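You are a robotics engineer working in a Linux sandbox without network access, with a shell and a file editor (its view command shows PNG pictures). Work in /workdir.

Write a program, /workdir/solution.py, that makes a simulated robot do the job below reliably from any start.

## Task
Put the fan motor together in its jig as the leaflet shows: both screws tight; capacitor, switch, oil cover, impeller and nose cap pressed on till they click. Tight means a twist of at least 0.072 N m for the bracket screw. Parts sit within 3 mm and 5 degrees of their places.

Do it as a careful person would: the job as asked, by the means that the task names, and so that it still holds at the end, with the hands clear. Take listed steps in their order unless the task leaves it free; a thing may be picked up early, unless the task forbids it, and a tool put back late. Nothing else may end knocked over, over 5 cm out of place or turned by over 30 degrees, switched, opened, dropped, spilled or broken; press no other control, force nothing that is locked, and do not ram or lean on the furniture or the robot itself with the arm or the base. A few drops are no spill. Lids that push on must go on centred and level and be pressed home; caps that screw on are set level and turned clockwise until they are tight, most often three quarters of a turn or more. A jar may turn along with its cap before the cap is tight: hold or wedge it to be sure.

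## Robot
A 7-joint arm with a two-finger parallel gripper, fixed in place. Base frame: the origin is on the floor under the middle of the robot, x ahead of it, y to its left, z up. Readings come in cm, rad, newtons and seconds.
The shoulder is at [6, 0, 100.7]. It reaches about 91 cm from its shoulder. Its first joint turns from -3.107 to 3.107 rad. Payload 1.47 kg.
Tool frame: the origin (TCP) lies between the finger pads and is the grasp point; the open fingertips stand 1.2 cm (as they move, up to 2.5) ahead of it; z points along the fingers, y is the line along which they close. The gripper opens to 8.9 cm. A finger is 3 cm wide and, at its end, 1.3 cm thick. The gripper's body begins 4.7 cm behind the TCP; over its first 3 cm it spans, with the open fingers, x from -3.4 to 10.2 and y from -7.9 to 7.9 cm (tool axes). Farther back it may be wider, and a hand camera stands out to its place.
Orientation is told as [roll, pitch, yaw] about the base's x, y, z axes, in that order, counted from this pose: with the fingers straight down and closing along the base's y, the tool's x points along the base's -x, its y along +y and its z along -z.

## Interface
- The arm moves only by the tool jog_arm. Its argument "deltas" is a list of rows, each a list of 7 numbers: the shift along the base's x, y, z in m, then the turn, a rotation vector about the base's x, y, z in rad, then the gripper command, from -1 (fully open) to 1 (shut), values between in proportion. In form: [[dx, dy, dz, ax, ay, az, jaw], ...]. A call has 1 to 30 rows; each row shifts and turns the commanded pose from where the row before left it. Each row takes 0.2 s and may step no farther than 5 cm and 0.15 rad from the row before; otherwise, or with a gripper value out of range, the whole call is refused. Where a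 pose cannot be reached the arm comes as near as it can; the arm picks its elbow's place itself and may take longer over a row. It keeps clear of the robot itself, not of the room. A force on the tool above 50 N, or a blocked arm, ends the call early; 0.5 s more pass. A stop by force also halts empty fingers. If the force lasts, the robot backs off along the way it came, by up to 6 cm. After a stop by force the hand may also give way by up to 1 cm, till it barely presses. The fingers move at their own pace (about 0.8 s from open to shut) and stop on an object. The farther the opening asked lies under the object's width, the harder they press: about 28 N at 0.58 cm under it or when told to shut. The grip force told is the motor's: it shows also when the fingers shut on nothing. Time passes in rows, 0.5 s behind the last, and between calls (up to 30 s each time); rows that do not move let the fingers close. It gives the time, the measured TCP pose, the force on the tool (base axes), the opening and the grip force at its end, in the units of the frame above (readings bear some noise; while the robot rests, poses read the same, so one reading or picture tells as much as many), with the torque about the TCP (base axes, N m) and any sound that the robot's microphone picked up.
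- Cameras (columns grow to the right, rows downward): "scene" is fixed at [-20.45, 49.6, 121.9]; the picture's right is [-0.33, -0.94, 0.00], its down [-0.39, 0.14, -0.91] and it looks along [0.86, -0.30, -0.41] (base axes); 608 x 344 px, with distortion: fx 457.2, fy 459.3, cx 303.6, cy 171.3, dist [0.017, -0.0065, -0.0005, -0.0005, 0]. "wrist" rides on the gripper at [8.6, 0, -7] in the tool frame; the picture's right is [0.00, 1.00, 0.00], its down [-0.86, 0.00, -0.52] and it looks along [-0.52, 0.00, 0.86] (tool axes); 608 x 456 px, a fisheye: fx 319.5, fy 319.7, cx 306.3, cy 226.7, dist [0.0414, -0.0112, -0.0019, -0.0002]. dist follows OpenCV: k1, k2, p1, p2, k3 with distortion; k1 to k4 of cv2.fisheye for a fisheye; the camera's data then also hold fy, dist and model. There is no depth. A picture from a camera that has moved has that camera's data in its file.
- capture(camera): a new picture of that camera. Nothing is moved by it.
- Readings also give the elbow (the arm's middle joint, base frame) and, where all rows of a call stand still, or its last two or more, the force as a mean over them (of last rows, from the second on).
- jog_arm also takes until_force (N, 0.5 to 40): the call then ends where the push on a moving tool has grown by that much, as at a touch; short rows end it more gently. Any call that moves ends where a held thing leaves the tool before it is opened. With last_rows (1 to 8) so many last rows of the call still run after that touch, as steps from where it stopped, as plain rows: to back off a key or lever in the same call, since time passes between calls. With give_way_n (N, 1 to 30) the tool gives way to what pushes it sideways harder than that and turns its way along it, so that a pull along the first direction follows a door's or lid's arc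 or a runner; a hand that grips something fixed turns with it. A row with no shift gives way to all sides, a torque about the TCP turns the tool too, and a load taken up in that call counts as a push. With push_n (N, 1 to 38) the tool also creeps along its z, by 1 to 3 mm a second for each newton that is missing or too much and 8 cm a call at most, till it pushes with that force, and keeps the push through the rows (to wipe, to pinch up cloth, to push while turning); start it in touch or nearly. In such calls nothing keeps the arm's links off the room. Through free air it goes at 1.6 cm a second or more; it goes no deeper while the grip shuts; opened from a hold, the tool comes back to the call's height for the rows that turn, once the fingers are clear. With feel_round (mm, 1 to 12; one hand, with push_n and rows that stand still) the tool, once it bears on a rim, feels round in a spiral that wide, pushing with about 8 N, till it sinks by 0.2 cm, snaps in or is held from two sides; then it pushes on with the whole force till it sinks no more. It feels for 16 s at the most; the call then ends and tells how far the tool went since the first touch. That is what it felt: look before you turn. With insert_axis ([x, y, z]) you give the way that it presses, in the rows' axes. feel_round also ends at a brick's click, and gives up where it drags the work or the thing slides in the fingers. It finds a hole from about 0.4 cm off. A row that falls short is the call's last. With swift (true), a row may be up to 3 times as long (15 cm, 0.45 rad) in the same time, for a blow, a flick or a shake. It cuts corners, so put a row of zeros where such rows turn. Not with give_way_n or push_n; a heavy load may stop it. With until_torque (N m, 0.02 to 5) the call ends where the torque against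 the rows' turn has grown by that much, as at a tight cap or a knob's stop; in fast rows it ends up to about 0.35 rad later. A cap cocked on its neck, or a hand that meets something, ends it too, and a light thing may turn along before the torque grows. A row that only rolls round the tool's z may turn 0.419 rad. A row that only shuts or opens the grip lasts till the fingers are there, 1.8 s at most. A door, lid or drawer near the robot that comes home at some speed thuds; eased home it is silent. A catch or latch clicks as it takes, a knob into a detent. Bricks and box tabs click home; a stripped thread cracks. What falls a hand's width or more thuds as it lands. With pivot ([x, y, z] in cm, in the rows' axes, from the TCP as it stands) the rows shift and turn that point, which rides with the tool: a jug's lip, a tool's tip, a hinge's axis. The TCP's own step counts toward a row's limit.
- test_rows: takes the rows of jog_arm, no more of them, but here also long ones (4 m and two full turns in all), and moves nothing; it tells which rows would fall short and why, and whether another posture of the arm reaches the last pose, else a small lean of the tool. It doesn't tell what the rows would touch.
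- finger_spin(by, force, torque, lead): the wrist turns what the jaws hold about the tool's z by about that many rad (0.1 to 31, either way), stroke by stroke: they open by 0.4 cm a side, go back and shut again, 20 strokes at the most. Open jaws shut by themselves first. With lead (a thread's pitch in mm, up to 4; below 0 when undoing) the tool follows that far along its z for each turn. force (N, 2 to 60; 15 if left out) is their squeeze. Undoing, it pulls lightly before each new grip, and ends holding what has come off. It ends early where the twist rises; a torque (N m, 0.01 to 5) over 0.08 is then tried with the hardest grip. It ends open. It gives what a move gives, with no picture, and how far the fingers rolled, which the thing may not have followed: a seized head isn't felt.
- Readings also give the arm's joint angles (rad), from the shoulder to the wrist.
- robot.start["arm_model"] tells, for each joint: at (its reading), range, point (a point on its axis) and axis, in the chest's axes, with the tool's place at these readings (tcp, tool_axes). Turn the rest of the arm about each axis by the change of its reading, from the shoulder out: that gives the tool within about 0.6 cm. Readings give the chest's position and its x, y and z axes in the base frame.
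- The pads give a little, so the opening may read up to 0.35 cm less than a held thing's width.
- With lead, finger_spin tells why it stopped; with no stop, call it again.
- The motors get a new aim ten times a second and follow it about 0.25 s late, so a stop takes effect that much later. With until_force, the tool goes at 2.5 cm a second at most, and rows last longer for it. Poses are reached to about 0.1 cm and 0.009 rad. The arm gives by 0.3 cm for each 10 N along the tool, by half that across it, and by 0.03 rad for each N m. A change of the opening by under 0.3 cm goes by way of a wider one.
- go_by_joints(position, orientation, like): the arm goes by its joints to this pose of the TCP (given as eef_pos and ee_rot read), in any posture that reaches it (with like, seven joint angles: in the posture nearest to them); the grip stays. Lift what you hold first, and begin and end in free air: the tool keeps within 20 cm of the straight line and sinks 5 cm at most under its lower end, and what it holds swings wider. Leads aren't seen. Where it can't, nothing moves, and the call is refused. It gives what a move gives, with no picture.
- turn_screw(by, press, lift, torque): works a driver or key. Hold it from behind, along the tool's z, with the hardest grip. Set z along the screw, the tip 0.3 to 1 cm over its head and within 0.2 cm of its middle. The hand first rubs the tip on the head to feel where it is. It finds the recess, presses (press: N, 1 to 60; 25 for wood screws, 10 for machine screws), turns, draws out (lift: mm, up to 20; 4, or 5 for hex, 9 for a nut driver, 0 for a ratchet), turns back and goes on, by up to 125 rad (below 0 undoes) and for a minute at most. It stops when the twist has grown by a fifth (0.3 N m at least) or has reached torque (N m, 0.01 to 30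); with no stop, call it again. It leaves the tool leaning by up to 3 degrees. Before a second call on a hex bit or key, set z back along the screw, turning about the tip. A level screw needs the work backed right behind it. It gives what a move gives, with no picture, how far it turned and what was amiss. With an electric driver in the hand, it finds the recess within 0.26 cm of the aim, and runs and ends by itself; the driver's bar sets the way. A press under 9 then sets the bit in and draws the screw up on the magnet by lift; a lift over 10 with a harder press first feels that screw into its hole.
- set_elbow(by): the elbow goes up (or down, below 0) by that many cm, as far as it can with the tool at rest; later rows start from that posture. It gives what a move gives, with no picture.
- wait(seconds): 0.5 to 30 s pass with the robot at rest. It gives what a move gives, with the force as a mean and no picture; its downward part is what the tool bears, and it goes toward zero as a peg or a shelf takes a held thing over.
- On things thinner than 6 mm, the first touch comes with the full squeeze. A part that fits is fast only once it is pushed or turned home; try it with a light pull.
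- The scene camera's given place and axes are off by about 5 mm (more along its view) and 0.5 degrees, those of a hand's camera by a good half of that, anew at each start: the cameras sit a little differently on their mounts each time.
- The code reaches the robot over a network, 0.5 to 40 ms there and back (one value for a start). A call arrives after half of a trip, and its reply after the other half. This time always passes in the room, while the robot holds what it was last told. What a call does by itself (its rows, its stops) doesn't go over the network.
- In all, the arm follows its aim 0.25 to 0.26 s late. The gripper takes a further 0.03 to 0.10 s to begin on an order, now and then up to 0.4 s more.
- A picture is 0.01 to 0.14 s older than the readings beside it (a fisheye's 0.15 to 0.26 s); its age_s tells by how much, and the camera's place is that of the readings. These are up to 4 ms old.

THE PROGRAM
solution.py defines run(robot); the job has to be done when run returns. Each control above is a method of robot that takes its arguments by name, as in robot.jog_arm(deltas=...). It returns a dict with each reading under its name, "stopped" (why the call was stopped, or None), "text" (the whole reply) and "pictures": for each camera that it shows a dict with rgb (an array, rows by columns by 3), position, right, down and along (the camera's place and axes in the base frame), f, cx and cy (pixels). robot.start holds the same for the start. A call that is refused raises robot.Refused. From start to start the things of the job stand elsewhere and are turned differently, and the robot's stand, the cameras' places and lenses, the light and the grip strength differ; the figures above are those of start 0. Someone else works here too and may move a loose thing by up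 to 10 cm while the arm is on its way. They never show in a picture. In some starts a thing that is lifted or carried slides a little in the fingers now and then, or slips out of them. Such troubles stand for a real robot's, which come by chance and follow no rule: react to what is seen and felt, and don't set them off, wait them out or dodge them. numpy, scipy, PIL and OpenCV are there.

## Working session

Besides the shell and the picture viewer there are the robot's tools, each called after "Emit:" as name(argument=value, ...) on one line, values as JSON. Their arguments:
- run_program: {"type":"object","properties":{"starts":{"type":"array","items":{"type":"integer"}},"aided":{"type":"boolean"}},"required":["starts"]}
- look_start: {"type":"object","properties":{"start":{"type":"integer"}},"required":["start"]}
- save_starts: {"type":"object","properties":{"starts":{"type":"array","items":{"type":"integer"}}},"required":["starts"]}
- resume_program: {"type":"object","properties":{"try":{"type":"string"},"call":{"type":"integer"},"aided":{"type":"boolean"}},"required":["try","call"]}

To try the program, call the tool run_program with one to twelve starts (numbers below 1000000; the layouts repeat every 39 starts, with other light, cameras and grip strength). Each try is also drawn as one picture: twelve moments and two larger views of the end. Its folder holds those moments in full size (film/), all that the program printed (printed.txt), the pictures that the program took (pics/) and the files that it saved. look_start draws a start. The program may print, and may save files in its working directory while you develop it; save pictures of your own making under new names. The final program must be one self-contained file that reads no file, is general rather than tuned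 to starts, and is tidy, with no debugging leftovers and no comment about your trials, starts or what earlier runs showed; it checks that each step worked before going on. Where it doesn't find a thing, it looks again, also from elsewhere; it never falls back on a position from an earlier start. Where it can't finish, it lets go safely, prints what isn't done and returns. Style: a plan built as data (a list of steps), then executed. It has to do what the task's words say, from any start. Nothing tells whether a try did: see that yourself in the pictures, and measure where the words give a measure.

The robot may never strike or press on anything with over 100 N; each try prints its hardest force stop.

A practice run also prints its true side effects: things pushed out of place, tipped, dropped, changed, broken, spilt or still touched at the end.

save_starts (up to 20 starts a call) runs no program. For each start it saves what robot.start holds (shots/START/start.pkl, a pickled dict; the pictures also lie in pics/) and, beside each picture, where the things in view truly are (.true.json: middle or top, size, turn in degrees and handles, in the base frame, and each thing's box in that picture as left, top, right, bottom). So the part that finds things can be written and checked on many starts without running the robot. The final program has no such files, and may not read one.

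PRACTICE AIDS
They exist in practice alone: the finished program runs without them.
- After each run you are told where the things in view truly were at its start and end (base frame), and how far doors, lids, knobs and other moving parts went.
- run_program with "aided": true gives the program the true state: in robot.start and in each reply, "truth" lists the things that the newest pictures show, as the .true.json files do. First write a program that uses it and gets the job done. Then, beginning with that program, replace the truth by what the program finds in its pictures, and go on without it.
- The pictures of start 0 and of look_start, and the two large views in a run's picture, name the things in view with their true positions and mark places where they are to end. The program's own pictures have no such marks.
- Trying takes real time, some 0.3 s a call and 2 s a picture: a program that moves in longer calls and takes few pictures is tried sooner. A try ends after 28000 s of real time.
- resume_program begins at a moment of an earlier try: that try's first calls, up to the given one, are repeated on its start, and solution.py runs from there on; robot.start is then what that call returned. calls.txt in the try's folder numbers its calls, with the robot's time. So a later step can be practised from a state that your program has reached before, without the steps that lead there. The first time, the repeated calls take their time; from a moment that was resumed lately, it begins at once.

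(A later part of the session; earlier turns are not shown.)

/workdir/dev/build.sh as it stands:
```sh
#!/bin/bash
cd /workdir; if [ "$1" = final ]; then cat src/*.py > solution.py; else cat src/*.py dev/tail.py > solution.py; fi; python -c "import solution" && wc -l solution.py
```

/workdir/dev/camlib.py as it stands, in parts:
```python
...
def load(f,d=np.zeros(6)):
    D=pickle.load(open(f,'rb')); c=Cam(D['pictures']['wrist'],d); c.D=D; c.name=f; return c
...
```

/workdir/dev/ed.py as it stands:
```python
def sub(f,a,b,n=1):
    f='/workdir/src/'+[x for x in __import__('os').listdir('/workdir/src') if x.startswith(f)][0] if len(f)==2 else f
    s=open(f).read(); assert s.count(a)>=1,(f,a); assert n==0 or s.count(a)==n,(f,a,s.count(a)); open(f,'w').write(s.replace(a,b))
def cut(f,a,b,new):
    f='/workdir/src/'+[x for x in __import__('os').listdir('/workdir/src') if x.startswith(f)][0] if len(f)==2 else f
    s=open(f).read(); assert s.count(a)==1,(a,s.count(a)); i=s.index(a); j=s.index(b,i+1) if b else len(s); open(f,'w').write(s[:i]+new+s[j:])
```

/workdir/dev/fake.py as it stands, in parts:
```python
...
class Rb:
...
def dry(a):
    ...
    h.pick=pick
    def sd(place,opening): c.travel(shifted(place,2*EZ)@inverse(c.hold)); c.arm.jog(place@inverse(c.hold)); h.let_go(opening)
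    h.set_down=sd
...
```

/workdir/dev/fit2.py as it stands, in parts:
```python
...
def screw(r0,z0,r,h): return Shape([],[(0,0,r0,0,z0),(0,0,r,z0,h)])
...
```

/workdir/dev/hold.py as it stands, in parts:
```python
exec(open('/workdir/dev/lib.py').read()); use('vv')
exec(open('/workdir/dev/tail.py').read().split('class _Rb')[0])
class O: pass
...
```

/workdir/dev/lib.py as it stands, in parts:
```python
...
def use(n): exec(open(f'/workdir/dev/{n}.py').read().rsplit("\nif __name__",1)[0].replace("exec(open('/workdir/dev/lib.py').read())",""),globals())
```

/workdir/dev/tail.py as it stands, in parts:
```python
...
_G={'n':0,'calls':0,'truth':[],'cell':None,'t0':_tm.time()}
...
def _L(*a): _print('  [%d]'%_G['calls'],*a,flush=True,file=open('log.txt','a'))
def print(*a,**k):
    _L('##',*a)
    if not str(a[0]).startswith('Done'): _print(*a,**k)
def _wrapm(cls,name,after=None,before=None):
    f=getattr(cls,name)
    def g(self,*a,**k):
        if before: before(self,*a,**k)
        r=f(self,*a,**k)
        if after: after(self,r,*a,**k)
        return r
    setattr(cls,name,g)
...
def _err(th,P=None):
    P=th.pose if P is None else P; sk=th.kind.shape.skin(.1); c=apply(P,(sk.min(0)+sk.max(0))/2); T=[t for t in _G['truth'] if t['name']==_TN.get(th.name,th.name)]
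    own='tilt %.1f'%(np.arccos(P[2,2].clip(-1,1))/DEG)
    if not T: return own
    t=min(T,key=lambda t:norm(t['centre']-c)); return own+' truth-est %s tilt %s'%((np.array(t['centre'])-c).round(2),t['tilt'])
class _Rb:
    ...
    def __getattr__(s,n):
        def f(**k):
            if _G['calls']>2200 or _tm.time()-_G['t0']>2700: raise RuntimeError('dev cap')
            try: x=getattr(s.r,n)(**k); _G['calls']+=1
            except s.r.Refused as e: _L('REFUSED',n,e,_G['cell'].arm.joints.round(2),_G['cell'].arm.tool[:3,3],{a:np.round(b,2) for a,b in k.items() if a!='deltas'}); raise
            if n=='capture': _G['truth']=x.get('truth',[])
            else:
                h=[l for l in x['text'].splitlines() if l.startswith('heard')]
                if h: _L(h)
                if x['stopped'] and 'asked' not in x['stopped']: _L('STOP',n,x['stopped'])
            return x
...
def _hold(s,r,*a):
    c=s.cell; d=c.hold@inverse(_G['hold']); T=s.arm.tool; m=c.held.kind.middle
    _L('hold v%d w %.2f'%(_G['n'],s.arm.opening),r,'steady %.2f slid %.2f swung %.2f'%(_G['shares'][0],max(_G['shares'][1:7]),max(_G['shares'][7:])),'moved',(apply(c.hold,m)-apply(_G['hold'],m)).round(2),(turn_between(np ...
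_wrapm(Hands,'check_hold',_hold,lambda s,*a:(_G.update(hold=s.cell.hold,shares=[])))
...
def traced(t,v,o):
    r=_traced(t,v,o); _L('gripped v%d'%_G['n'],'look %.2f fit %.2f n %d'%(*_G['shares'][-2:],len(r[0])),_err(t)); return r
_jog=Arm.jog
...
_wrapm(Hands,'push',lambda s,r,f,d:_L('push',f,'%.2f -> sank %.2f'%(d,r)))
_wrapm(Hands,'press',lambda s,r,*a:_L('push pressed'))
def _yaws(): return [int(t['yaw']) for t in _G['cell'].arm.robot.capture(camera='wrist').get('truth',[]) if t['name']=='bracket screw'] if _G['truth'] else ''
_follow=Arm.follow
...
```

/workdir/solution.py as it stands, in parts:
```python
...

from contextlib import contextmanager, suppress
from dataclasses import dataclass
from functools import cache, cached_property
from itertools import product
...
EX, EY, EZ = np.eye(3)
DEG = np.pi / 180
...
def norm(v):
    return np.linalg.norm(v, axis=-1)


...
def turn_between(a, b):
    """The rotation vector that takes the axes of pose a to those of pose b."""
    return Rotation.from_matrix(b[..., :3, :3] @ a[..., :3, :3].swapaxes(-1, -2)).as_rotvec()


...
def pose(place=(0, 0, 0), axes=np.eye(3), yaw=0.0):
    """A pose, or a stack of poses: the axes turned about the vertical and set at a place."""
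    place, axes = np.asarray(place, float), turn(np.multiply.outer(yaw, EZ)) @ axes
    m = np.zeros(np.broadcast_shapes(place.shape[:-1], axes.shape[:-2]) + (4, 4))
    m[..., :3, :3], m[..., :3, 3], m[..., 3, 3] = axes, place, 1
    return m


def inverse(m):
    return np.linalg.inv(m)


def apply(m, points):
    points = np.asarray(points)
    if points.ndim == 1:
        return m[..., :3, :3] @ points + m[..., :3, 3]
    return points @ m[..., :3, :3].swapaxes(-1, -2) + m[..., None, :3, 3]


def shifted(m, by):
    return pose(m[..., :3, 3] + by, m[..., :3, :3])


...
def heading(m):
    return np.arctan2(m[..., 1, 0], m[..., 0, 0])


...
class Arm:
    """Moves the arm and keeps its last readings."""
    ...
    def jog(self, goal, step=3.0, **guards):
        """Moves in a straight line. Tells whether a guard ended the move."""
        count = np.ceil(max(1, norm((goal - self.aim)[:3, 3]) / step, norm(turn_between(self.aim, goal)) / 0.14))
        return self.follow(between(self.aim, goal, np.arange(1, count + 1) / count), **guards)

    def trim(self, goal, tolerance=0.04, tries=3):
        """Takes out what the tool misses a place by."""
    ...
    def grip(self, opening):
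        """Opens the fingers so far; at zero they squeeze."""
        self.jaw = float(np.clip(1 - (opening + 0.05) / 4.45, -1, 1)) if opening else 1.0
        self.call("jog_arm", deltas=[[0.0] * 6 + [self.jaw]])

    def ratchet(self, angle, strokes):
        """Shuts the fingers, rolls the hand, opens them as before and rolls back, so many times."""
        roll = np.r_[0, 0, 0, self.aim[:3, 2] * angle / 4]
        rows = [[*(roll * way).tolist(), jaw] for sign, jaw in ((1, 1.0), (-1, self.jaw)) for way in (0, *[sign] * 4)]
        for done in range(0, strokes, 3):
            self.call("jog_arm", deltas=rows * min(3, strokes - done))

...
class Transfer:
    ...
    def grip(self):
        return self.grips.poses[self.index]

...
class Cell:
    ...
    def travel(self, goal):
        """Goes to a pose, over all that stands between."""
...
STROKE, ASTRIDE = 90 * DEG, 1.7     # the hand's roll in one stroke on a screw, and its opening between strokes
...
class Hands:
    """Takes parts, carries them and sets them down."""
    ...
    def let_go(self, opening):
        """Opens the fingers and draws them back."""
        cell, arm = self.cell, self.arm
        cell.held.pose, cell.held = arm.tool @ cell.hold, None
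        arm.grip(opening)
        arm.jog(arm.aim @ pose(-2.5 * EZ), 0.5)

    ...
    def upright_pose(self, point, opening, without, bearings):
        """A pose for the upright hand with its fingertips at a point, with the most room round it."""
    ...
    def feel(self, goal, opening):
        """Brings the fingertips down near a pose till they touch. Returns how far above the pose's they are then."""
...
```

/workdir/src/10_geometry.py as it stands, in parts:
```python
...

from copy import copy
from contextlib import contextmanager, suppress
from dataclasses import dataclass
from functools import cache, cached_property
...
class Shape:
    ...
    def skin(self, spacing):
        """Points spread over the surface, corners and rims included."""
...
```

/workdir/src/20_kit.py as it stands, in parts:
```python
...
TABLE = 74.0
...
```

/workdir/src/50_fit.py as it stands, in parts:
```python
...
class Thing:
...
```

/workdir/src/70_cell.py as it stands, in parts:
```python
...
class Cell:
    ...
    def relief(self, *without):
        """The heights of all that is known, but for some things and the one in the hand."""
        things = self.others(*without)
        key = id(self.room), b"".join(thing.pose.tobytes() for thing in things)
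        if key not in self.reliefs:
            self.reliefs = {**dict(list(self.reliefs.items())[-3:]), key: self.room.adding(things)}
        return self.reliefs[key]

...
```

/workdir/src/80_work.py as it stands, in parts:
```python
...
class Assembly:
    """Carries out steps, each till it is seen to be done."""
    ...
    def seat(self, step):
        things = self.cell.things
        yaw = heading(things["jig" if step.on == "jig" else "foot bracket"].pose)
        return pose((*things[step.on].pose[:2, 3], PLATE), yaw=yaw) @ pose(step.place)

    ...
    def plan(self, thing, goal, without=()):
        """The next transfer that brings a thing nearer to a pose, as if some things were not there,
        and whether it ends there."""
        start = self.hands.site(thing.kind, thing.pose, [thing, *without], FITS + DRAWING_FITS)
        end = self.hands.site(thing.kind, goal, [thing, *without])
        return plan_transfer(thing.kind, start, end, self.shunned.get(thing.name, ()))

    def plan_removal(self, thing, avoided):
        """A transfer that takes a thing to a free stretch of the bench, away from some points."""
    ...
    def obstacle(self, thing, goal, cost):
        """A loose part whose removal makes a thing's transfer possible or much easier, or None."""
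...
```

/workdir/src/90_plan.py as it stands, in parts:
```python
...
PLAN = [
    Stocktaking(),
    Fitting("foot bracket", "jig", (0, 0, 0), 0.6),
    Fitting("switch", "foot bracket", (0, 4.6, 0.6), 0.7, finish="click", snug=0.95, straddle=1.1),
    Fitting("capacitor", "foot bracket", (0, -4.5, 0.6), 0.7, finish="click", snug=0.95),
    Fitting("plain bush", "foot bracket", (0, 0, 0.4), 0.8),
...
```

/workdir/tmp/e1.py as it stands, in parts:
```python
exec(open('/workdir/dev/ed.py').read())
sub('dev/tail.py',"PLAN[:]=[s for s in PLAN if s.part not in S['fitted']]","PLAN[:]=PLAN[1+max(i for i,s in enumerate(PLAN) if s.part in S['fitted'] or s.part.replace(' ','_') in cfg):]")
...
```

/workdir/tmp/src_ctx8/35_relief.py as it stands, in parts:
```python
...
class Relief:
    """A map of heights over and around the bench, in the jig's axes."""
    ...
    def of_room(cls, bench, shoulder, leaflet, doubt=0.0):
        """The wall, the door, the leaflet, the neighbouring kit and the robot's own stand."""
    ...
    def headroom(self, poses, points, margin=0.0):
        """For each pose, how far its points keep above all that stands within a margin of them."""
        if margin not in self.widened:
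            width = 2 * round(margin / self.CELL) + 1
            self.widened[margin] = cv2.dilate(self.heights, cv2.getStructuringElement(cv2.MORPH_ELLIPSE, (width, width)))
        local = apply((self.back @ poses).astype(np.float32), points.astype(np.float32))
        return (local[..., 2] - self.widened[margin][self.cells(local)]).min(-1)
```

```bash
cd /workdir && cat > tmp/e.py <<'E'
exec(open('/workdir/dev/ed.py').read())
sub('10','from copy import copy\nfrom contextlib import contextmanager, suppress\n','from contextlib import contextmanager, suppress\nfrom copy import copy\n')
T='/workdir/dev/tail.py'
sub(T,"len(r[0])),_err(t))","len(r[0]) if r else 0),_err(t))")
sub(T,"max(_G['shares'][1:7]),max(_G['shares'][7:])","max(_G['shares'][1:-8]),max(_G['shares'][-8:])")
sub(T,"_tm.time()-_G['t0']>2700","_tm.time()-_G['t0']>3300")
sub(T,"_wrapm(Hands,'press',","_wrapm(Hands,'set_aside',None,lambda s:_L('SETASIDE',s.cell.held.name))\n_wrapm(Hands,'press',")
F='/workdir/dev/fake.py'
sub(F,"def sd(place,opening): c.travel(shifted(place,2*EZ)@inverse(c.hold)); c.arm.jog(place@inverse(c.hold)); h.let_go(opening)","def sd(goal,opening): c.travel(shifted(goal,3*EZ)); c.arm.jog(goal); h.let_go(opening)")
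E
python tmp/e.py; cat > tmp/x2.py <<'E'
_si=Hands.screw_in
_call=Arm.call
def _call2(s,control,**k):
    if _G.get('weak') and 'deltas' in k: k['deltas']=[r[:6]+[min(r[6],_G['weak'])] for r in k['deltas']]
    return _call(s,control,**k)
Arm.call=_call2
def _si2(self,screw):
    if 'first' not in screw.name or _G.get('cal') or _G.get('F',0)<26: return _si(self,screw)
    _G['cal']=1; cell, arm, bracket = self.cell, self.arm, self.cell.things["top bracket"]
    spot = np.r_[screw.pose[:2, 3], apply(bracket.pose, 1.33 * EZ)[2]]
    middle = self.upright_pose(spot, ASTRIDE, [screw], heading(bracket.pose) + np.array([0, np.pi]))
    arm.grip(ASTRIDE + 0.6); cell.travel(shifted(middle, 1.5 * EZ)); arm.trim(arm.aim)
    level=self.feel(middle, ASTRIDE + 0.6); M=shifted(middle,(level+.04)*EZ); out=[]
    def yaw():
        T=[t for t in arm.robot.capture(camera='wrist').get('truth',[]) if t['name']=='bracket screw']; T=[t for t in T if norm(np.array(t['centre'][:2])-spot[:2])<1]
        return int(T[0]['yaw']) if T else None
    def at(a):
        P=M@pose(yaw=a*DEG); arm.grip(ASTRIDE); arm.jog(P); arm.trim(P); return P
    try:
        arm.jog(shifted(M,.15*EZ)); _G['weak']=.882
        at(-45); arm.grip(0); out.append('F%.1f'%arm.reply['finger_force'])
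        for n in (12,12,3,3,6,12,12):
            at(-45); arm.ratchet(STROKE,n); out.append('%d>%s'%(n,yaw()))
        _G['weak']=0
        for thr in (.05,.065,.075,.085):
            P=at(-45); arm.grip(0); a=arm.tool
            r=_follow(arm,P@pose(yaw=np.arange(1,13)*2.5*DEG),until_torque=thr); out.append('%.3f:%s%d>%s'%(thr,'*' if r else '-',norm(turn_between(a,arm.tool))/DEG,yaw()))
        out.append('F%.1f'%arm.reply['finger_force'])
    except Slip: out.append('slip')
    _G['weak']=0
    _G.pop('tq',0); _L('CAL',' '.join(out)); arm.grip(ASTRIDE); arm.jog(shifted(arm.aim, 0.3 * EZ)); arm.jog(shifted(middle, 1.5 * EZ))
    return _si(self,screw)
Hands.screw_in=_si2
_wrapm(Hands,'pick',lambda s,r,*a:_G.update(F=s.arm.reply['finger_force']))
E
dev/build.sh && cat tmp/x2.py >> solution.py && python -c "import solution" && cat dev/par.sh && timeout 500 python dev/fake.py 048_start52
```

```text
2318 solution.py
#!/bin/bash
# usage: par.sh script args...  (two processes)
s=$1; shift; export OMP_NUM_THREADS=1 OPENBLAS_NUM_THREADS=1
printf "%s\n" "$@" | xargs -P2 -n1 python $s
048_start52 37s hub | swit>spare c0.5 t-0/0 g0.60/0.60 | swit c3.9 t67/-23 g0.60/0.20 | capa>spare c0.7 t15/15 g0.60/0.60
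```

```bash
cd /workdir && ls runs | tail -3 && wc -l solution.py && tail -3 solution.py | cut -c1-150 && grep -c "def land" solution.py && nproc
```

```text
048_start53
048_start54
048_start78
2352 solution.py
    return _si(self,screw)
Hands.screw_in=_si2
_wrapm(Hands,'pick',lambda s,r,*a:_G.update(F=s.arm.reply['finger_force']))
1
2
```

```bash
cd /workdir && cat > dev/mc.py <<'E'
exec(open('/workdir/dev/lib.py').read()); use('fake')
rng=np.random.default_rng(int(sys.argv[1])); runs=sorted(glob.glob('/workdir/runs/04[378]_*/state_stock.pkl')); t0=time.time()
while time.time()-t0<float(sys.argv[2]):
    f=runs[rng.integers(len(runs))]; S=pickle.load(open(f,'rb')); r=Rb(S['start']); A=Assembly(r); c=A.cell
    c.room=Relief.of_room(S['bench'],c.arm.chain.shoulder,S['leaflet']); c.things={n:Thing(n,KINDS[n],p) for n,p in S['things'].items()}
    k=int(rng.integers(1,15)); step=PLAN[k]
    if any(st.part not in c.things for st in PLAN[1:15]): continue
    for st in PLAN[1:k]: c.things[st.part].pose=shifted(A.seat(st),-.5*EZ*('screw' in st.part)); c.fitted.append(c.things[st.part])
    t=c.things[step.part]; sk=t.kind.shape.skin(.2)
    if apply(t.pose,sk)[:,2].min()>TABLE+.3: continue
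    a=rng.uniform(0,6.283); P=shifted(t.pose,rng.uniform(4,10)*np.array([np.cos(a),np.sin(a),0])); L=apply(inverse(c.bench)@P,sk)
    if L[:,0].max()>29.5 or L[:,1].min()<-11 or c.relief(t).headroom(P,sk,.7)<-.15: continue
    t.pose=P; goal=shifted(A.seat(step),step.drop*EZ); t1=time.time(); tr,d=A.plan(t,goal); how='direct' if d else 'regrip'
    if not tr.grips:
        o=A.obstacle(t,goal,tr.cost); how='obstacle' if o else 'removal' if A.plan_removal(t,[t.middle]).grips else 'FAIL'
    print(how,f[14:25],step.part,'%.1f'%tr.cost,apply(inverse(c.bench),t.middle).round(1),'r %.0f'%norm((t.middle-c.arm.chain.shoulder)[:2]),'%.0fs'%(time.time()-t1),flush=True)
    if how=='FAIL': pickle.dump((f,k,P),open('/workdir/tmp/mc_%d.pkl'%int(time.time()),'wb'))
E
OMP_NUM_THREADS=1 OPENBLAS_NUM_THREADS=1 nohup nice -n 19 python dev/mc.py 1 2400 > tmp/mc.txt 2>&1 &
sleep 20; cat tmp/mc.txt
```

```text
regrip 047_start59 top bracket 2.2 [-16.9  19.8   0.8] r 75 4s
direct 043_start42 spacer 1.1 [17.9 -0.7  0.5] r 48 1s
regrip 048_start54 capacitor 2.5 [2.5 9.8 0.7] r 50 3s
direct 047_start49 foot bracket 0.9 [-27.8  -4.5   1. ] r 40 2s
direct 043_start7/ first screw 1.4 [8.1 1.2 1.2] r 42 0s
direct 048_start50 impeller 0.8 [ 2.6 15.   0.7] r 60 1s
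direct 048_start48 plain bush 1.0 [16.9  0.6  0.8] r 64 1s
direct 047_start43 impeller 0.8 [-10.1  14.8   0.7] r 60 1s
direct 047_start42 plain bush 1.1 [-8.9 -2.4  0.8] r 43 1s
direct 048_start53 oil cover 1.3 [26.8  3.2  0.6] r 55 0s
direct 047_start59 capacitor 1.7 [17.  -7.8  0.7] r 52 0s
direct 043_start41 flanged bush 1.5 [26.3 -5.1  1. ] r 54 0s
```

Emit:
run_program(starts=[51,52,56,58,60,61,62,63], aided=true)

```text
start 51: the program ran to its end; ended at 3103 s after 1861 calls; force stops 0; side effects: none; picture: runs/049_start51/film.png
truly, at the start (base frame, cm): motor foot bracket middle [32.9, 24.8, 76.8], turned -73.0 degrees; plain bush middle [52.7, -1.9, 74.8], turned -98.0 degrees; wound stator middle [26.2, 35.0, 75.8], turned 48.0 degrees; rotor middle [43.3, 4.9, 79.3], turned 152.0 degrees; shaft spacer middle [64.2, 17.5, 74.5], turned -146.0 degrees; motor top bracket middle [41.8, 42.4, 74.6], turned 149.0 degrees; flanged bush middle [54.4, 2.4, 74.8], turned 129.0 degrees; run capacitor middle [74.2, 6.6, 74.7], turned 71.0 degrees; bracket screw middle [41.2, 9.3, 75.0], turned -146.0 degrees; bracket screw middle [43.2, 15.7, 76.2], turned 2.0 degrees; speed switch middle [59.4, -2.5, 74.7], turned -132.0 degrees; oil cover middle [67.4, 1.9, 74.6], turned -53.0 degrees; fan impeller middle [52.3, 32.0, 75.1], turned -27.0 degrees; nose cap middle [57.2, 20.6, 75.0], turned 95.0 degrees; protection card middle [29.2, 48.6, 76.3], turned -45.0 degrees; blade fuse middle [33.1, 52.5, 76.1], turned -45.0 degrees
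truly, at the end (base frame, cm): motor foot bracket middle [45.3, 17.1, 78.0], turned -46.0 degrees; wound stator middle [45.2, 17.0, 78.3], turned -46.0 degrees; rotor middle [45.3, 17.0, 81.0], turned -180.0 degrees; motor top bracket middle [45.1, 17.0, 80.9], turned 134.0 degrees; flanged bush middle [54.4, 2.4, 74.8], turned 129.0 degrees; run capacitor middle [42.0, 13.8, 77.4], turned 134.0 degrees; bracket screw middle [35.5, 38.5, 74.3], turned 104.0 degrees; speed switch middle [48.6, 20.2, 77.3], turned 134.0 degrees; oil cover middle [67.4, 1.9, 74.6], turned -53.0 degrees; fan impeller middle [52.3, 32.0, 75.1], turned -27.0 degrees; nose cap middle [57.2, 20.6, 75.0], turned 95.0 degrees; green cross screwdriver middle [71.6, 18.4, 75.5], turned -41.0 degrees; leaflet middle [71.2, 40.5, 87.3], turned -46.0 degrees
Trouble in fitting the plain bush: the held thing left the tool; the commanded pose is now the measured one.
Trouble in fitting the first screw: there is no screw between the fingertips.
Trouble in fitting the first screw: the first screw is not to be found.
Trouble in fitting the first screw: there is no way to take the first screw.
Trouble in fitting the first screw: the first screw is not to be found.
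Trouble in fitting the first screw: there is no way to take the first screw.
Trouble in fitting the first screw: the first screw is not to be found.
Traceback (most recent call last):
  File "solution.py", line 1472, in travel
    arm.swing(down, angles)
    ~~~~~~~~~^^^^^^^^^^^^^^
  File "solution.py", line 566, in swing
    self.call("go_by_joints", position=goal[:3, 3].tolist(), orientation=angles.tolist(), like=joints.tolist())
    ~~~~~~~~~^^^^^^^^^^^^^^^^^^^^^^^^^^^^^^^^^^^^^^^^^^^^^^^^^^^^^^^^^^^^^^^^^^^^^^^^^^^^^^^^^^^^^^^^^^^^^^^^^^
  File "solution.py", line 2323, in _call2
    return _call(s,control,**k)
  File "solution.py", line 522, in call
    self.reply = getattr(self.robot, control)(**arguments)
                 ~~~~~~~~~~~~~~~~~~~~~~~~~~~~^^^^^^^^^^^^^
  File "solution.py", line 2231, in f
    if _G['calls']>2200 or _tm.time()-_G['t0']>3300: raise RuntimeError('dev cap')
                                                     ^^^^^^^^^^^^^^^^^^^^^^^^^^^^^
RuntimeError: dev cap

start 52: the program ran to its end; ended at 1696 s after 999 calls; force stops 0; side effects: none; picture: runs/049_start52/film.png
truly, at the start (base frame, cm): motor foot bracket middle [22.6, 59.2, 76.8], turned 158.0 degrees; plain bush middle [30.4, 45.5, 74.8], turned 118.0 degrees; wound stator middle [38.9, 63.1, 75.8], turned -48.0 degrees; rotor middle [31.4, 52.1, 79.3], turned -160.0 degrees; shaft spacer middle [47.9, 33.0, 74.5], turned -21.0 degrees; motor top bracket middle [38.8, 76.3, 74.6], turned -124.0 degrees; flanged bush middle [44.3, 29.7, 74.8], turned -23.0 degrees; run capacitor middle [46.2, 51.1, 74.7], turned -28.0 degrees; speed switch middle [51.3, 22.7, 74.7], turned -32.0 degrees; oil cover middle [59.7, 25.6, 74.6], turned 176.0 degrees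; fan impeller middle [51.5, 56.4, 75.1], turned -46.0 degrees; nose cap middle [52.3, 25.8, 75.0], turned -21.0 degrees; blue link bar middle [8.9, 66.1, 74.8], turned -45.0 degrees; yellow link bar middle [15.2, 69.6, 74.8], turned -45.0 degrees; protection card middle [25.7, 73.3, 76.3], turned -45.0 degrees; lithium cell middle [20.0, 78.7, 77.6], turned -45.0 degrees
truly, at the end (base frame, cm): motor foot bracket middle [41.9, 41.7, 78.0], turned -45.0 degrees; wound stator middle [41.8, 41.6, 78.3], turned 135.0 degrees; motor top bracket middle [41.8, 41.6, 80.9], turned 134.0 degrees; run capacitor middle [38.6, 38.5, 77.4], turned -45.0 degrees; bracket screw middle [39.0, 44.5, 81.0], turned 9.0 degrees; speed switch middle [45.1, 44.9, 77.3], turned -45.0 degrees; oil cover middle [41.8, 41.6, 82.2], turned 118.0 degrees; fan impeller middle [42.3, 41.0, 84.1], turned -47.0 degrees; nose cap middle [41.8, 41.6, 86.3], turned -7.0 degrees; green cross screwdriver middle [69.5, 44.7, 75.5], turned -44.0 degrees; protection card middle [25.7, 73.3, 76.3], turned -45.0 degrees; leaflet middle [66.4, 66.4, 87.3], turned -45.0 degrees; yellow link bar middle [15.2, 69.6, 74.8], turned -45.0 degrees; blade fuse middle [29.6, 77.2, 76.1], turned -45.0 degrees; blue link bar middle [8.9, 66.1, 74.8], turned -45.0 degrees
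Trouble in fitting the first screw: the first screw does not sit in the fingers as it should.

start 56: the program ran to its end; ended at 1947 s after 1185 calls; force stops 0; side effects: none; picture: runs/049_start56/film.png
truly, at the start (base frame, cm): motor foot bracket middle [54.3, 11.2, 76.8], turned -131.0 degrees; plain bush middle [58.8, -30.0, 74.8], turned 137.0 degrees; wound stator middle [76.6, 10.3, 75.8], turned -80.0 degrees; rotor middle [68.6, -13.3, 79.3], turned -54.0 degrees; shaft spacer middle [59.9, -15.4, 74.5], turned -37.0 degrees; motor top bracket middle [78.0, 19.8, 74.6], turned 2.0 degrees; flanged bush middle [71.0, -31.4, 74.8], turned 167.0 degrees; run capacitor middle [54.7, -23.8, 74.7], turned 151.0 degrees; bracket screw middle [52.0, -13.2, 75.0], turned 167.0 degrees; bracket screw middle [57.3, -4.8, 76.2], turned 95.0 degrees; speed switch middle [50.6, -32.3, 74.7], turned 161.0 degrees; oil cover middle [50.2, -18.1, 74.6], turned -72.0 degrees; fan impeller middle [75.2, -2.9, 75.1], turned -90.0 degrees; nose cap middle [63.1, -31.5, 75.0], turned 153.0 degrees; blue link bar middle [53.0, 35.5, 74.8], turned -90.0 degrees; yellow link bar middle [60.0, 33.5, 74.8], turned -90.0 degrees
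truly, at the end (base frame, cm): motor foot bracket middle [59.2, -5.0, 78.0], turned -90.0 degrees; wound stator middle [59.1, -5.0, 78.3], turned -90.0 degrees; shaft spacer middle [59.0, -5.0, 80.1], turned -8.0 degrees; motor top bracket middle [59.1, -4.9, 80.9], turned -89.0 degrees; run capacitor middle [54.6, -5.0, 77.4], turned 90.0 degrees; bracket screw middle [59.1, -1.0, 81.0], turned 109.0 degrees; speed switch middle [63.7, -5.0, 77.3], turned 90.0 degrees; oil cover middle [59.1, -4.9, 82.2], turned -101.0 degrees; fan impeller middle [59.1, -5.7, 84.1], turned -88.0 degrees; nose cap middle [59.1, -4.9, 86.3], turned 112.0 degrees; green cross screwdriver middle [78.5, -21.5, 75.5], turned -83.0 degrees; protection card middle [70.0, 28.7, 76.3], turned -90.0 degrees; leaflet middle [93.8, -7.5, 87.3], turned -89.0 degrees; yellow link bar middle [60.0, 33.5, 74.8], turned -90.0 degrees; blade fuse middle [75.5, 28.7, 76.1], turned -90.0 degrees; blue link bar middle [53.0, 35.5, 74.8], turned -90.0 degrees

start 58: the program ran to its end; ended at 1911 s after 1090 calls; force stops 0; side effects: none; picture: runs/049_start58/film.png
truly, at the start (base frame, cm): motor foot bracket middle [33.9, 41.1, 76.8], turned -178.0 degrees; plain bush middle [61.5, 9.8, 74.8], turned -143.0 degrees; wound stator middle [42.6, 51.1, 75.8], turned -46.0 degrees; rotor middle [65.8, 19.9, 79.3], turned 73.0 degrees; shaft spacer middle [55.7, 27.1, 74.5], turned -90.0 degrees; motor top bracket middle [51.4, 60.2, 74.6], turned 139.0 degrees; flanged bush middle [64.1, 39.0, 74.8], turned -94.0 degrees; run capacitor middle [40.0, 30.6, 74.7], turned 170.0 degrees; bracket screw middle [55.2, 20.6, 75.0], turned 145.0 degrees; bracket screw middle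 [52.3, 42.6, 75.0], turned -149.0 degrees; speed switch middle [57.0, 39.8, 74.7], turned 102.0 degrees; oil cover middle [58.3, 18.4, 74.6], turned 42.0 degrees; fan impeller middle [59.3, 47.5, 75.1], turned -45.0 degrees; nose cap middle [48.4, 24.2, 75.0], turned -68.0 degrees; blue link bar middle [15.9, 59.0, 74.8], turned -45.0 degrees; yellow link bar middle [22.3, 62.6, 74.8], turned -45.0 degrees
truly, at the end (base frame, cm): motor foot bracket middle [48.9, 34.7, 78.0], turned -46.0 degrees; wound stator middle [48.9, 34.5, 78.3], turned 134.0 degrees; motor top bracket middle [48.8, 34.5, 80.9], turned 134.0 degrees; run capacitor middle [45.6, 31.4, 77.4], turned 134.0 degrees; bracket screw middle [46.1, 37.5, 81.0], turned 85.0 degrees; speed switch middle [52.2, 37.8, 77.3], turned 134.0 degrees; oil cover middle [48.8, 34.5, 82.2], turned 27.0 degrees; fan impeller middle [49.4, 34.0, 84.1], turned -46.0 degrees; nose cap middle [48.8, 34.5, 86.3], turned 81.0 degrees; green cross screwdriver middle [75.8, 36.3, 75.5], turned -45.0 degrees; protection card middle [32.8, 66.3, 76.3], turned -45.0 degrees; leaflet middle [74.3, 57.6, 87.3], turned -44.0 degrees; yellow link bar middle [22.3, 62.6, 74.8], turned -45.0 degrees; blade fuse middle [36.6, 70.1, 76.1], turned -45.0 degrees; blue link bar middle [15.9, 59.0, 74.8], turned -45.0 degrees

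start 60: the program ran to its end; ended at 1636 s after 961 calls; force stops 0; side effects: none; picture: runs/049_start60/film.png
truly, at the start (base frame, cm): motor foot bracket middle [26.0, 47.5, 76.8], turned 28.0 degrees; plain bush middle [52.1, 17.2, 74.8], turned -124.0 degrees; wound stator middle [38.9, 53.6, 75.8], turned -50.0 degrees; rotor middle [47.5, 22.0, 79.3], turned -127.0 degrees; shaft spacer middle [57.8, 18.2, 74.5], turned -34.0 degrees; motor top bracket middle [44.6, 59.5, 74.6], turned -52.0 degrees; flanged bush middle [53.0, 33.7, 74.8], turned -135.0 degrees; run capacitor middle [50.5, 39.1, 74.7], turned 4.0 degrees; bracket screw middle [43.1, 23.6, 75.0], turned -45.0 degrees; bracket screw middle [48.9, 15.3, 75.0], turned -179.0 degrees; speed switch middle [38.2, 24.6, 74.7], turned 129.0 degrees; oil cover middle [32.1, 38.6, 74.6], turned -76.0 degrees; fan impeller middle [52.2, 47.5, 75.1], turned -45.0 degrees; nose cap middle [35.1, 30.1, 75.0], turned -39.0 degrees; protection card middle [25.7, 66.3, 76.3], turned -45.0 degrees; yellow link bar middle [15.2, 62.6, 74.8], turned -45.0 degrees
truly, at the end (base frame, cm): motor foot bracket middle [41.8, 34.8, 78.0], turned -46.0 degrees; wound stator middle [41.7, 34.7, 78.3], turned 134.0 degrees; shaft spacer middle [41.7, 34.7, 80.1], turned -17.0 degrees; motor top bracket middle [41.7, 34.7, 80.9], turned -47.0 degrees; run capacitor middle [38.6, 31.5, 77.4], turned -46.0 degrees; bracket screw middle [38.9, 37.5, 81.0], turned -11.0 degrees; speed switch middle [45.0, 37.9, 77.3], turned 134.0 degrees; oil cover middle [41.8, 34.7, 82.2], turned -166.0 degrees; fan impeller middle [42.3, 34.1, 84.1], turned -45.0 degrees; nose cap middle [41.7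, 34.7, 86.3], turned -38.0 degrees; green cross screwdriver middle [66.6, 34.9, 75.5], turned -52.0 degrees; protection card middle [25.7, 66.3, 76.3], turned -45.0 degrees; leaflet middle [62.4, 63.2, 87.3], turned -47.0 degrees; yellow link bar middle [15.2, 62.6, 74.8], turned -45.0 degrees; blade fuse middle [29.6, 70.1, 76.1], turned -45.0 degrees; blue link bar middle [8.9, 59.0, 74.8], turned -45.0 degrees
Trouble in fitting the plain bush: stopped in row 8: the held thing left the tool; the commanded pose is now the measured one.
Trouble in fitting the stator: the held thing left the tool; the commanded pose is now the measured one.

start 61: the program ran to its end; ended at 1496 s after 915 calls; force stops 0; side effects: none; picture: runs/049_start61/film.png
truly, at the start (base frame, cm): motor foot bracket middle [25.7, 40.9, 76.8], turned 24.0 degrees; plain bush middle [55.0, 13.0, 74.8], turned -23.0 degrees; wound stator middle [37.2, 48.9, 75.8], turned 136.0 degrees; rotor middle [35.2, 35.4, 79.3], turned 70.0 degrees; shaft spacer middle [56.0, 29.7, 74.5], turned -33.0 degrees; motor top bracket middle [44.3, 55.5, 74.6], turned 130.0 degrees; flanged bush middle [51.5, 8.5, 74.8], turned -158.0 degrees; run capacitor middle [36.1, 19.5, 74.7], turned 137.0 degrees; bracket screw middle [44.9, 16.3, 75.0], turned 161.0 degrees; bracket screw middle [45.8, 18.7, 75.0], turned -129.0 degrees; speed switch middle [53.9, 24.9, 75.7], turned -46.0 degrees; oil cover middle [55.9, 5.5, 74.6], turned 114.0 degrees; fan impeller middle [50.4, 43.1, 75.1], turned -44.0 degrees; nose cap middle [48.8, 13.0, 75.0], turned 128.0 degrees; blue link bar middle [8.8, 52.0, 74.8], turned -45.0 degrees; yellow link bar middle [15.2, 55.5, 74.8], turned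 -45.0 degrees
truly, at the end (base frame, cm): motor foot bracket middle [41.8, 27.8, 78.0], turned -45.0 degrees; wound stator middle [41.7, 27.8, 78.3], turned -45.0 degrees; motor top bracket middle [41.8, 27.7, 80.9], turned 134.0 degrees; run capacitor middle [38.5, 24.5, 77.4], turned -45.0 degrees; bracket screw middle [38.9, 30.5, 81.0], turned 36.0 degrees; speed switch middle [45.0, 30.9, 77.3], turned -45.0 degrees; oil cover middle [41.8, 27.7, 82.2], turned 39.0 degrees; fan impeller middle [42.3, 27.1, 84.1], turned -45.0 degrees; nose cap middle [41.7, 27.7, 86.3], turned 158.0 degrees; green cross screwdriver middle [64.7, 27.5, 75.5], turned -47.0 degrees; protection card middle [25.7, 59.2, 76.3], turned -45.0 degrees; leaflet middle [66.4, 52.2, 87.3], turned -45.0 degrees; yellow link bar middle [15.2, 55.5, 74.8], turned -45.0 degrees; blade fuse middle [29.6, 63.1, 76.1], turned -45.0 degrees; blue link bar middle [8.8, 52.0, 74.8], turned -45.0 degrees
Trouble in fitting the nose cap: the nose cap does not sit in the fingers as it should.

start 62: the program ran to its end; ended at 2054 s after 1272 calls; force stops 0; side effects: none; picture: runs/049_start62/film.png
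truly, at the start (base frame, cm): motor foot bracket middle [25.5, 49.6, 76.8], turned -38.0 degrees; plain bush middle [65.7, 28.2, 74.8], turned 167.0 degrees; wound stator middle [18.8, 59.3, 75.8], turned 29.0 degrees; rotor middle [32.3, 43.0, 79.3], turned 70.0 degrees; shaft spacer middle [67.3, 40.3, 74.5], turned -38.0 degrees; motor top bracket middle [35.4, 62.6, 74.6], turned -37.0 degrees; flanged bush middle [48.2, 26.2, 74.8], turned 137.0 degrees; run capacitor middle [27.0, 37.3, 74.7], turned 117.0 degrees; bracket screw middle [54.7, 16.3, 75.0], turned -162.0 degrees; speed switch middle [50.4, 17.8, 74.7], turned -49.0 degrees; oil cover middle [53.4, 21.5, 74.6], turned 77.0 degrees; fan impeller middle [46.1, 52.7, 75.1], turned -34.0 degrees; nose cap middle [59.0, 19.1, 75.0], turned 22.0 degrees; protection card middle [22.2, 69.8, 76.3], turned -45.0 degrees; yellow link bar middle [11.7, 66.1, 74.8], turned -45.0 degrees; blade fuse middle [26.0, 73.7, 76.1], turned -45.0 degrees
truly, at the end (base frame, cm): motor foot bracket middle [38.4, 38.3, 78.0], turned -45.0 degrees; wound stator middle [38.3, 38.2, 78.3], turned 135.0 degrees; motor top bracket middle [38.3, 38.2, 80.9], turned 135.0 degrees; run capacitor middle [35.1, 35.0, 77.4], turned 135.0 degrees; bracket screw middle [35.5, 41.0, 81.0], turned 165.0 degrees; speed switch middle [41.5, 41.5, 77.3], turned 135.0 degrees; oil cover middle [38.3, 38.2, 82.2], turned 92.0 degrees; fan impeller middle [38.8, 37.6, 84.1], turned -44.0 degrees; nose cap middle [38.3, 38.2, 86.3], turned -35.0 degrees; green cross screwdriver middle [62.6, 39.2, 75.5], turned -45.0 degrees; protection card middle [22.2, 69.8, 76.3], turned -45.0 degrees; yellow link bar middle [11.7, 66.1, 74.8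], turned -45.0 degrees; leaflet middle [62.9, 63.9, 87.3], turned -45.0 degrees; blade fuse middle [26.0, 73.7, 76.1], turned -45.0 degrees; blue link bar middle [5.3, 62.6, 74.8], turned -45.0 degrees
Trouble in fitting the plain bush: the held thing left the tool; the commanded pose is now the measured one.
Trouble in fitting the plain bush: stopped in row 2: the held thing left the tool; the commanded pose is now the measured one.
Trouble in fitting the plain bush: stopped in row 5: the held thing left the tool; the commanded pose is now the measured one.
The second screw could not be felt to be tight.

start 63: the program did not end by itself; ended at 1346 s after 833 calls; force stops 0; side effects: none; picture: runs/049_start63/film.png
truly, at the start (base frame, cm): motor foot bracket middle [18.7, 43.4, 76.8], turned -2.0 degrees; plain bush middle [28.0, 26.9, 74.8], turned -170.0 degrees; wound stator middle [29.4, 51.9, 75.8], turned 110.0 degrees; rotor middle [49.6, 16.8, 79.3], turned 77.0 degrees; shaft spacer middle [35.8, 20.1, 74.5], turned -57.0 degrees; motor top bracket middle [33.8, 62.3, 74.6], turned 152.0 degrees; flanged bush middle [41.8, 20.8, 74.8], turned 173.0 degrees; run capacitor middle [44.5, 12.9, 74.7], turned -60.0 degrees; bracket screw middle [54.0, 13.4, 75.0], turned -4.0 degrees; speed switch middle [22.3, 31.6, 74.7], turned 140.0 degrees; oil cover middle [45.2, 25.1, 74.6], turned 147.0 degrees; fan impeller middle [44.1, 47.5, 75.1], turned -44.0 degrees; nose cap middle [45.3, 32.9, 75.0], turned -119.0 degrees; green cross screwdriver middle [59.4, 35.8, 75.5], turned -48.0 degrees
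truly, at the end (base frame, cm): motor foot bracket middle [34.7, 34.6, 78.0], turned -45.0 degrees; wound stator middle [34.7, 34.5, 78.3], turned 135.0 degrees; rotor middle [34.7, 34.6, 81.0], turned 103.0 degrees; shaft spacer middle [34.7, 34.5, 80.1], turned -66.0 degrees; motor top bracket middle [34.7, 34.4, 80.9], turned 135.0 degrees; flanged bush middle [41.8, 20.8, 74.8], turned 173.0 degrees; run capacitor middle [31.4, 31.4, 77.4], turned -45.0 degrees; bracket screw middle [37.5, 31.7, 81.0], turned -79.0 degrees; bracket screw middle [31.8, 37.3, 81.0], turned 6.0 degrees; speed switch middle [37.9, 37.7, 77.3], turned 135.0 degrees; oil cover middle [45.2, 25.1, 74.6], turned 147.0 degrees; fan impeller middle [44.1, 47.5, 75.1], turned -44.0 degrees; nose cap middle [45.3, 32.9, 75.0], turned -119.0 degrees; green cross screwdriver middle [59.4, 35.8, 75.5], turned -48.0 degrees; leaflet middle [62.8, 56.1, 87.3], turned -46.0 degrees; protection card middle [18.6, 66.3, 76.3], turned -45.0 degrees
```

```bash
cd /workdir; tail -5 runs/049_start63/log.txt | cut -c1-300; tail -5 runs/049_start63/calls.txt | cut -c1-300; tail -5 runs/049_start63/printed.txt; ls -la --time-style=full-iso runs/049_start63/{log.txt,calls.txt,film.png,v001.pkl}; grep -h CAL runs/049*/log.txt; awk '{print $1}' tmp/mc.txt | sort | uniq -c; grep FAIL tmp/mc.txt; df -h /workdir | tail -1; free -g | head -2
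```

```text
  [704] gripped v112 look 0.63 fit 0.52 n 68 tilt 0.0 truth-est [-0.03  0.06 -0.  ] tilt 2
  [707] hold v113 w 0.91 True steady 0.60 slid 0.37 swung 0.59 moved [ 0. -0.  0.] [-0. -0. -0.] tilt 0.0 truth-est [-0.01  0.02  0.05] tilt 2
  [712] hold v114 w 0.91 True steady 0.56 slid 0.54 swung 0.58 moved [0. 0. 0.] [0. 0. 0.] tilt 0.2 truth-est [0.   0.08 0.01] tilt 2
  [717] lower 1 touches [ 0.05  0.06 -0.03] F[ 2  1 -2] -> -0.03
  [726] inspect v116 second screw True score 0.26 [-0. -0.  0.] tilt 0.0 truth-est [0.06 0.04 0.  ] tilt 0 foot [ 0.07 -0.01]
827 1341.7 s jog_arm
828 1343.4 s jog_arm
829 1344.2 s jog_arm
830 1344.9 s jog_arm
831 1346.4 s jog_arm
-rw-r--r-- 1 agent agent   16821 1970-01-01 00:00:00.000000000 +0000 runs/049_start63/calls.txt
-rw-r--r-- 1 agent agent 1414770 1970-01-01 00:00:00.000000000 +0000 runs/049_start63/film.png
-rw-r--r-- 1 agent agent   11058 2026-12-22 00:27:57.308946141 +0000 runs/049_start63/log.txt
-rw-r--r-- 1 agent agent  300000 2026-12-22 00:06:55.527290534 +0000 runs/049_start63/v001.pkl
  [679] CAL F19.4 12>-79 12>14 3>-174 3>-178 6>180 12>175 12>173 0.050:*3>173 0.065:*10>173 0.075:*0>173 0.085:-29>172 F28.3
  [596] CAL F19.1 12>120 12>-176 3>32 3>22 6>17 slip
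  [614] CAL F18.3 12>-139 12>-47 3>136 3>121 6>120 12>118 12>115 0.050:*0>115 0.065:*1>115 0.075:*0>115 0.085:-30>114 F28.0
  [587] CAL F20.2 12>-149 12>-45 3>111 3>104 6>100 12>98 12>97 0.050:*1>97 0.065:*24>96 0.075:*24>95 0.085:-30>94 F28.6
  [582] CAL F18.0 12>118 12>-133 3>6 3>0 6>-8 12>-9 slip
  [495] CAL F19.1 12>177 12>-96 3>55 3>47 slip
      2 FAIL
   1276 direct
      1 obstacle
     74 regrip
FAIL 048_start52 top bracket inf [-28.   32.    0.8] r 93 27s
FAIL 043_start41 second screw inf [25.2  5.4  0.4] r 64 16s
/dev/vda        252G  6.3G   75G   8% /
               total        used        free      shared  buff/cache   available
Mem:               3           0           3           0           0           3
```

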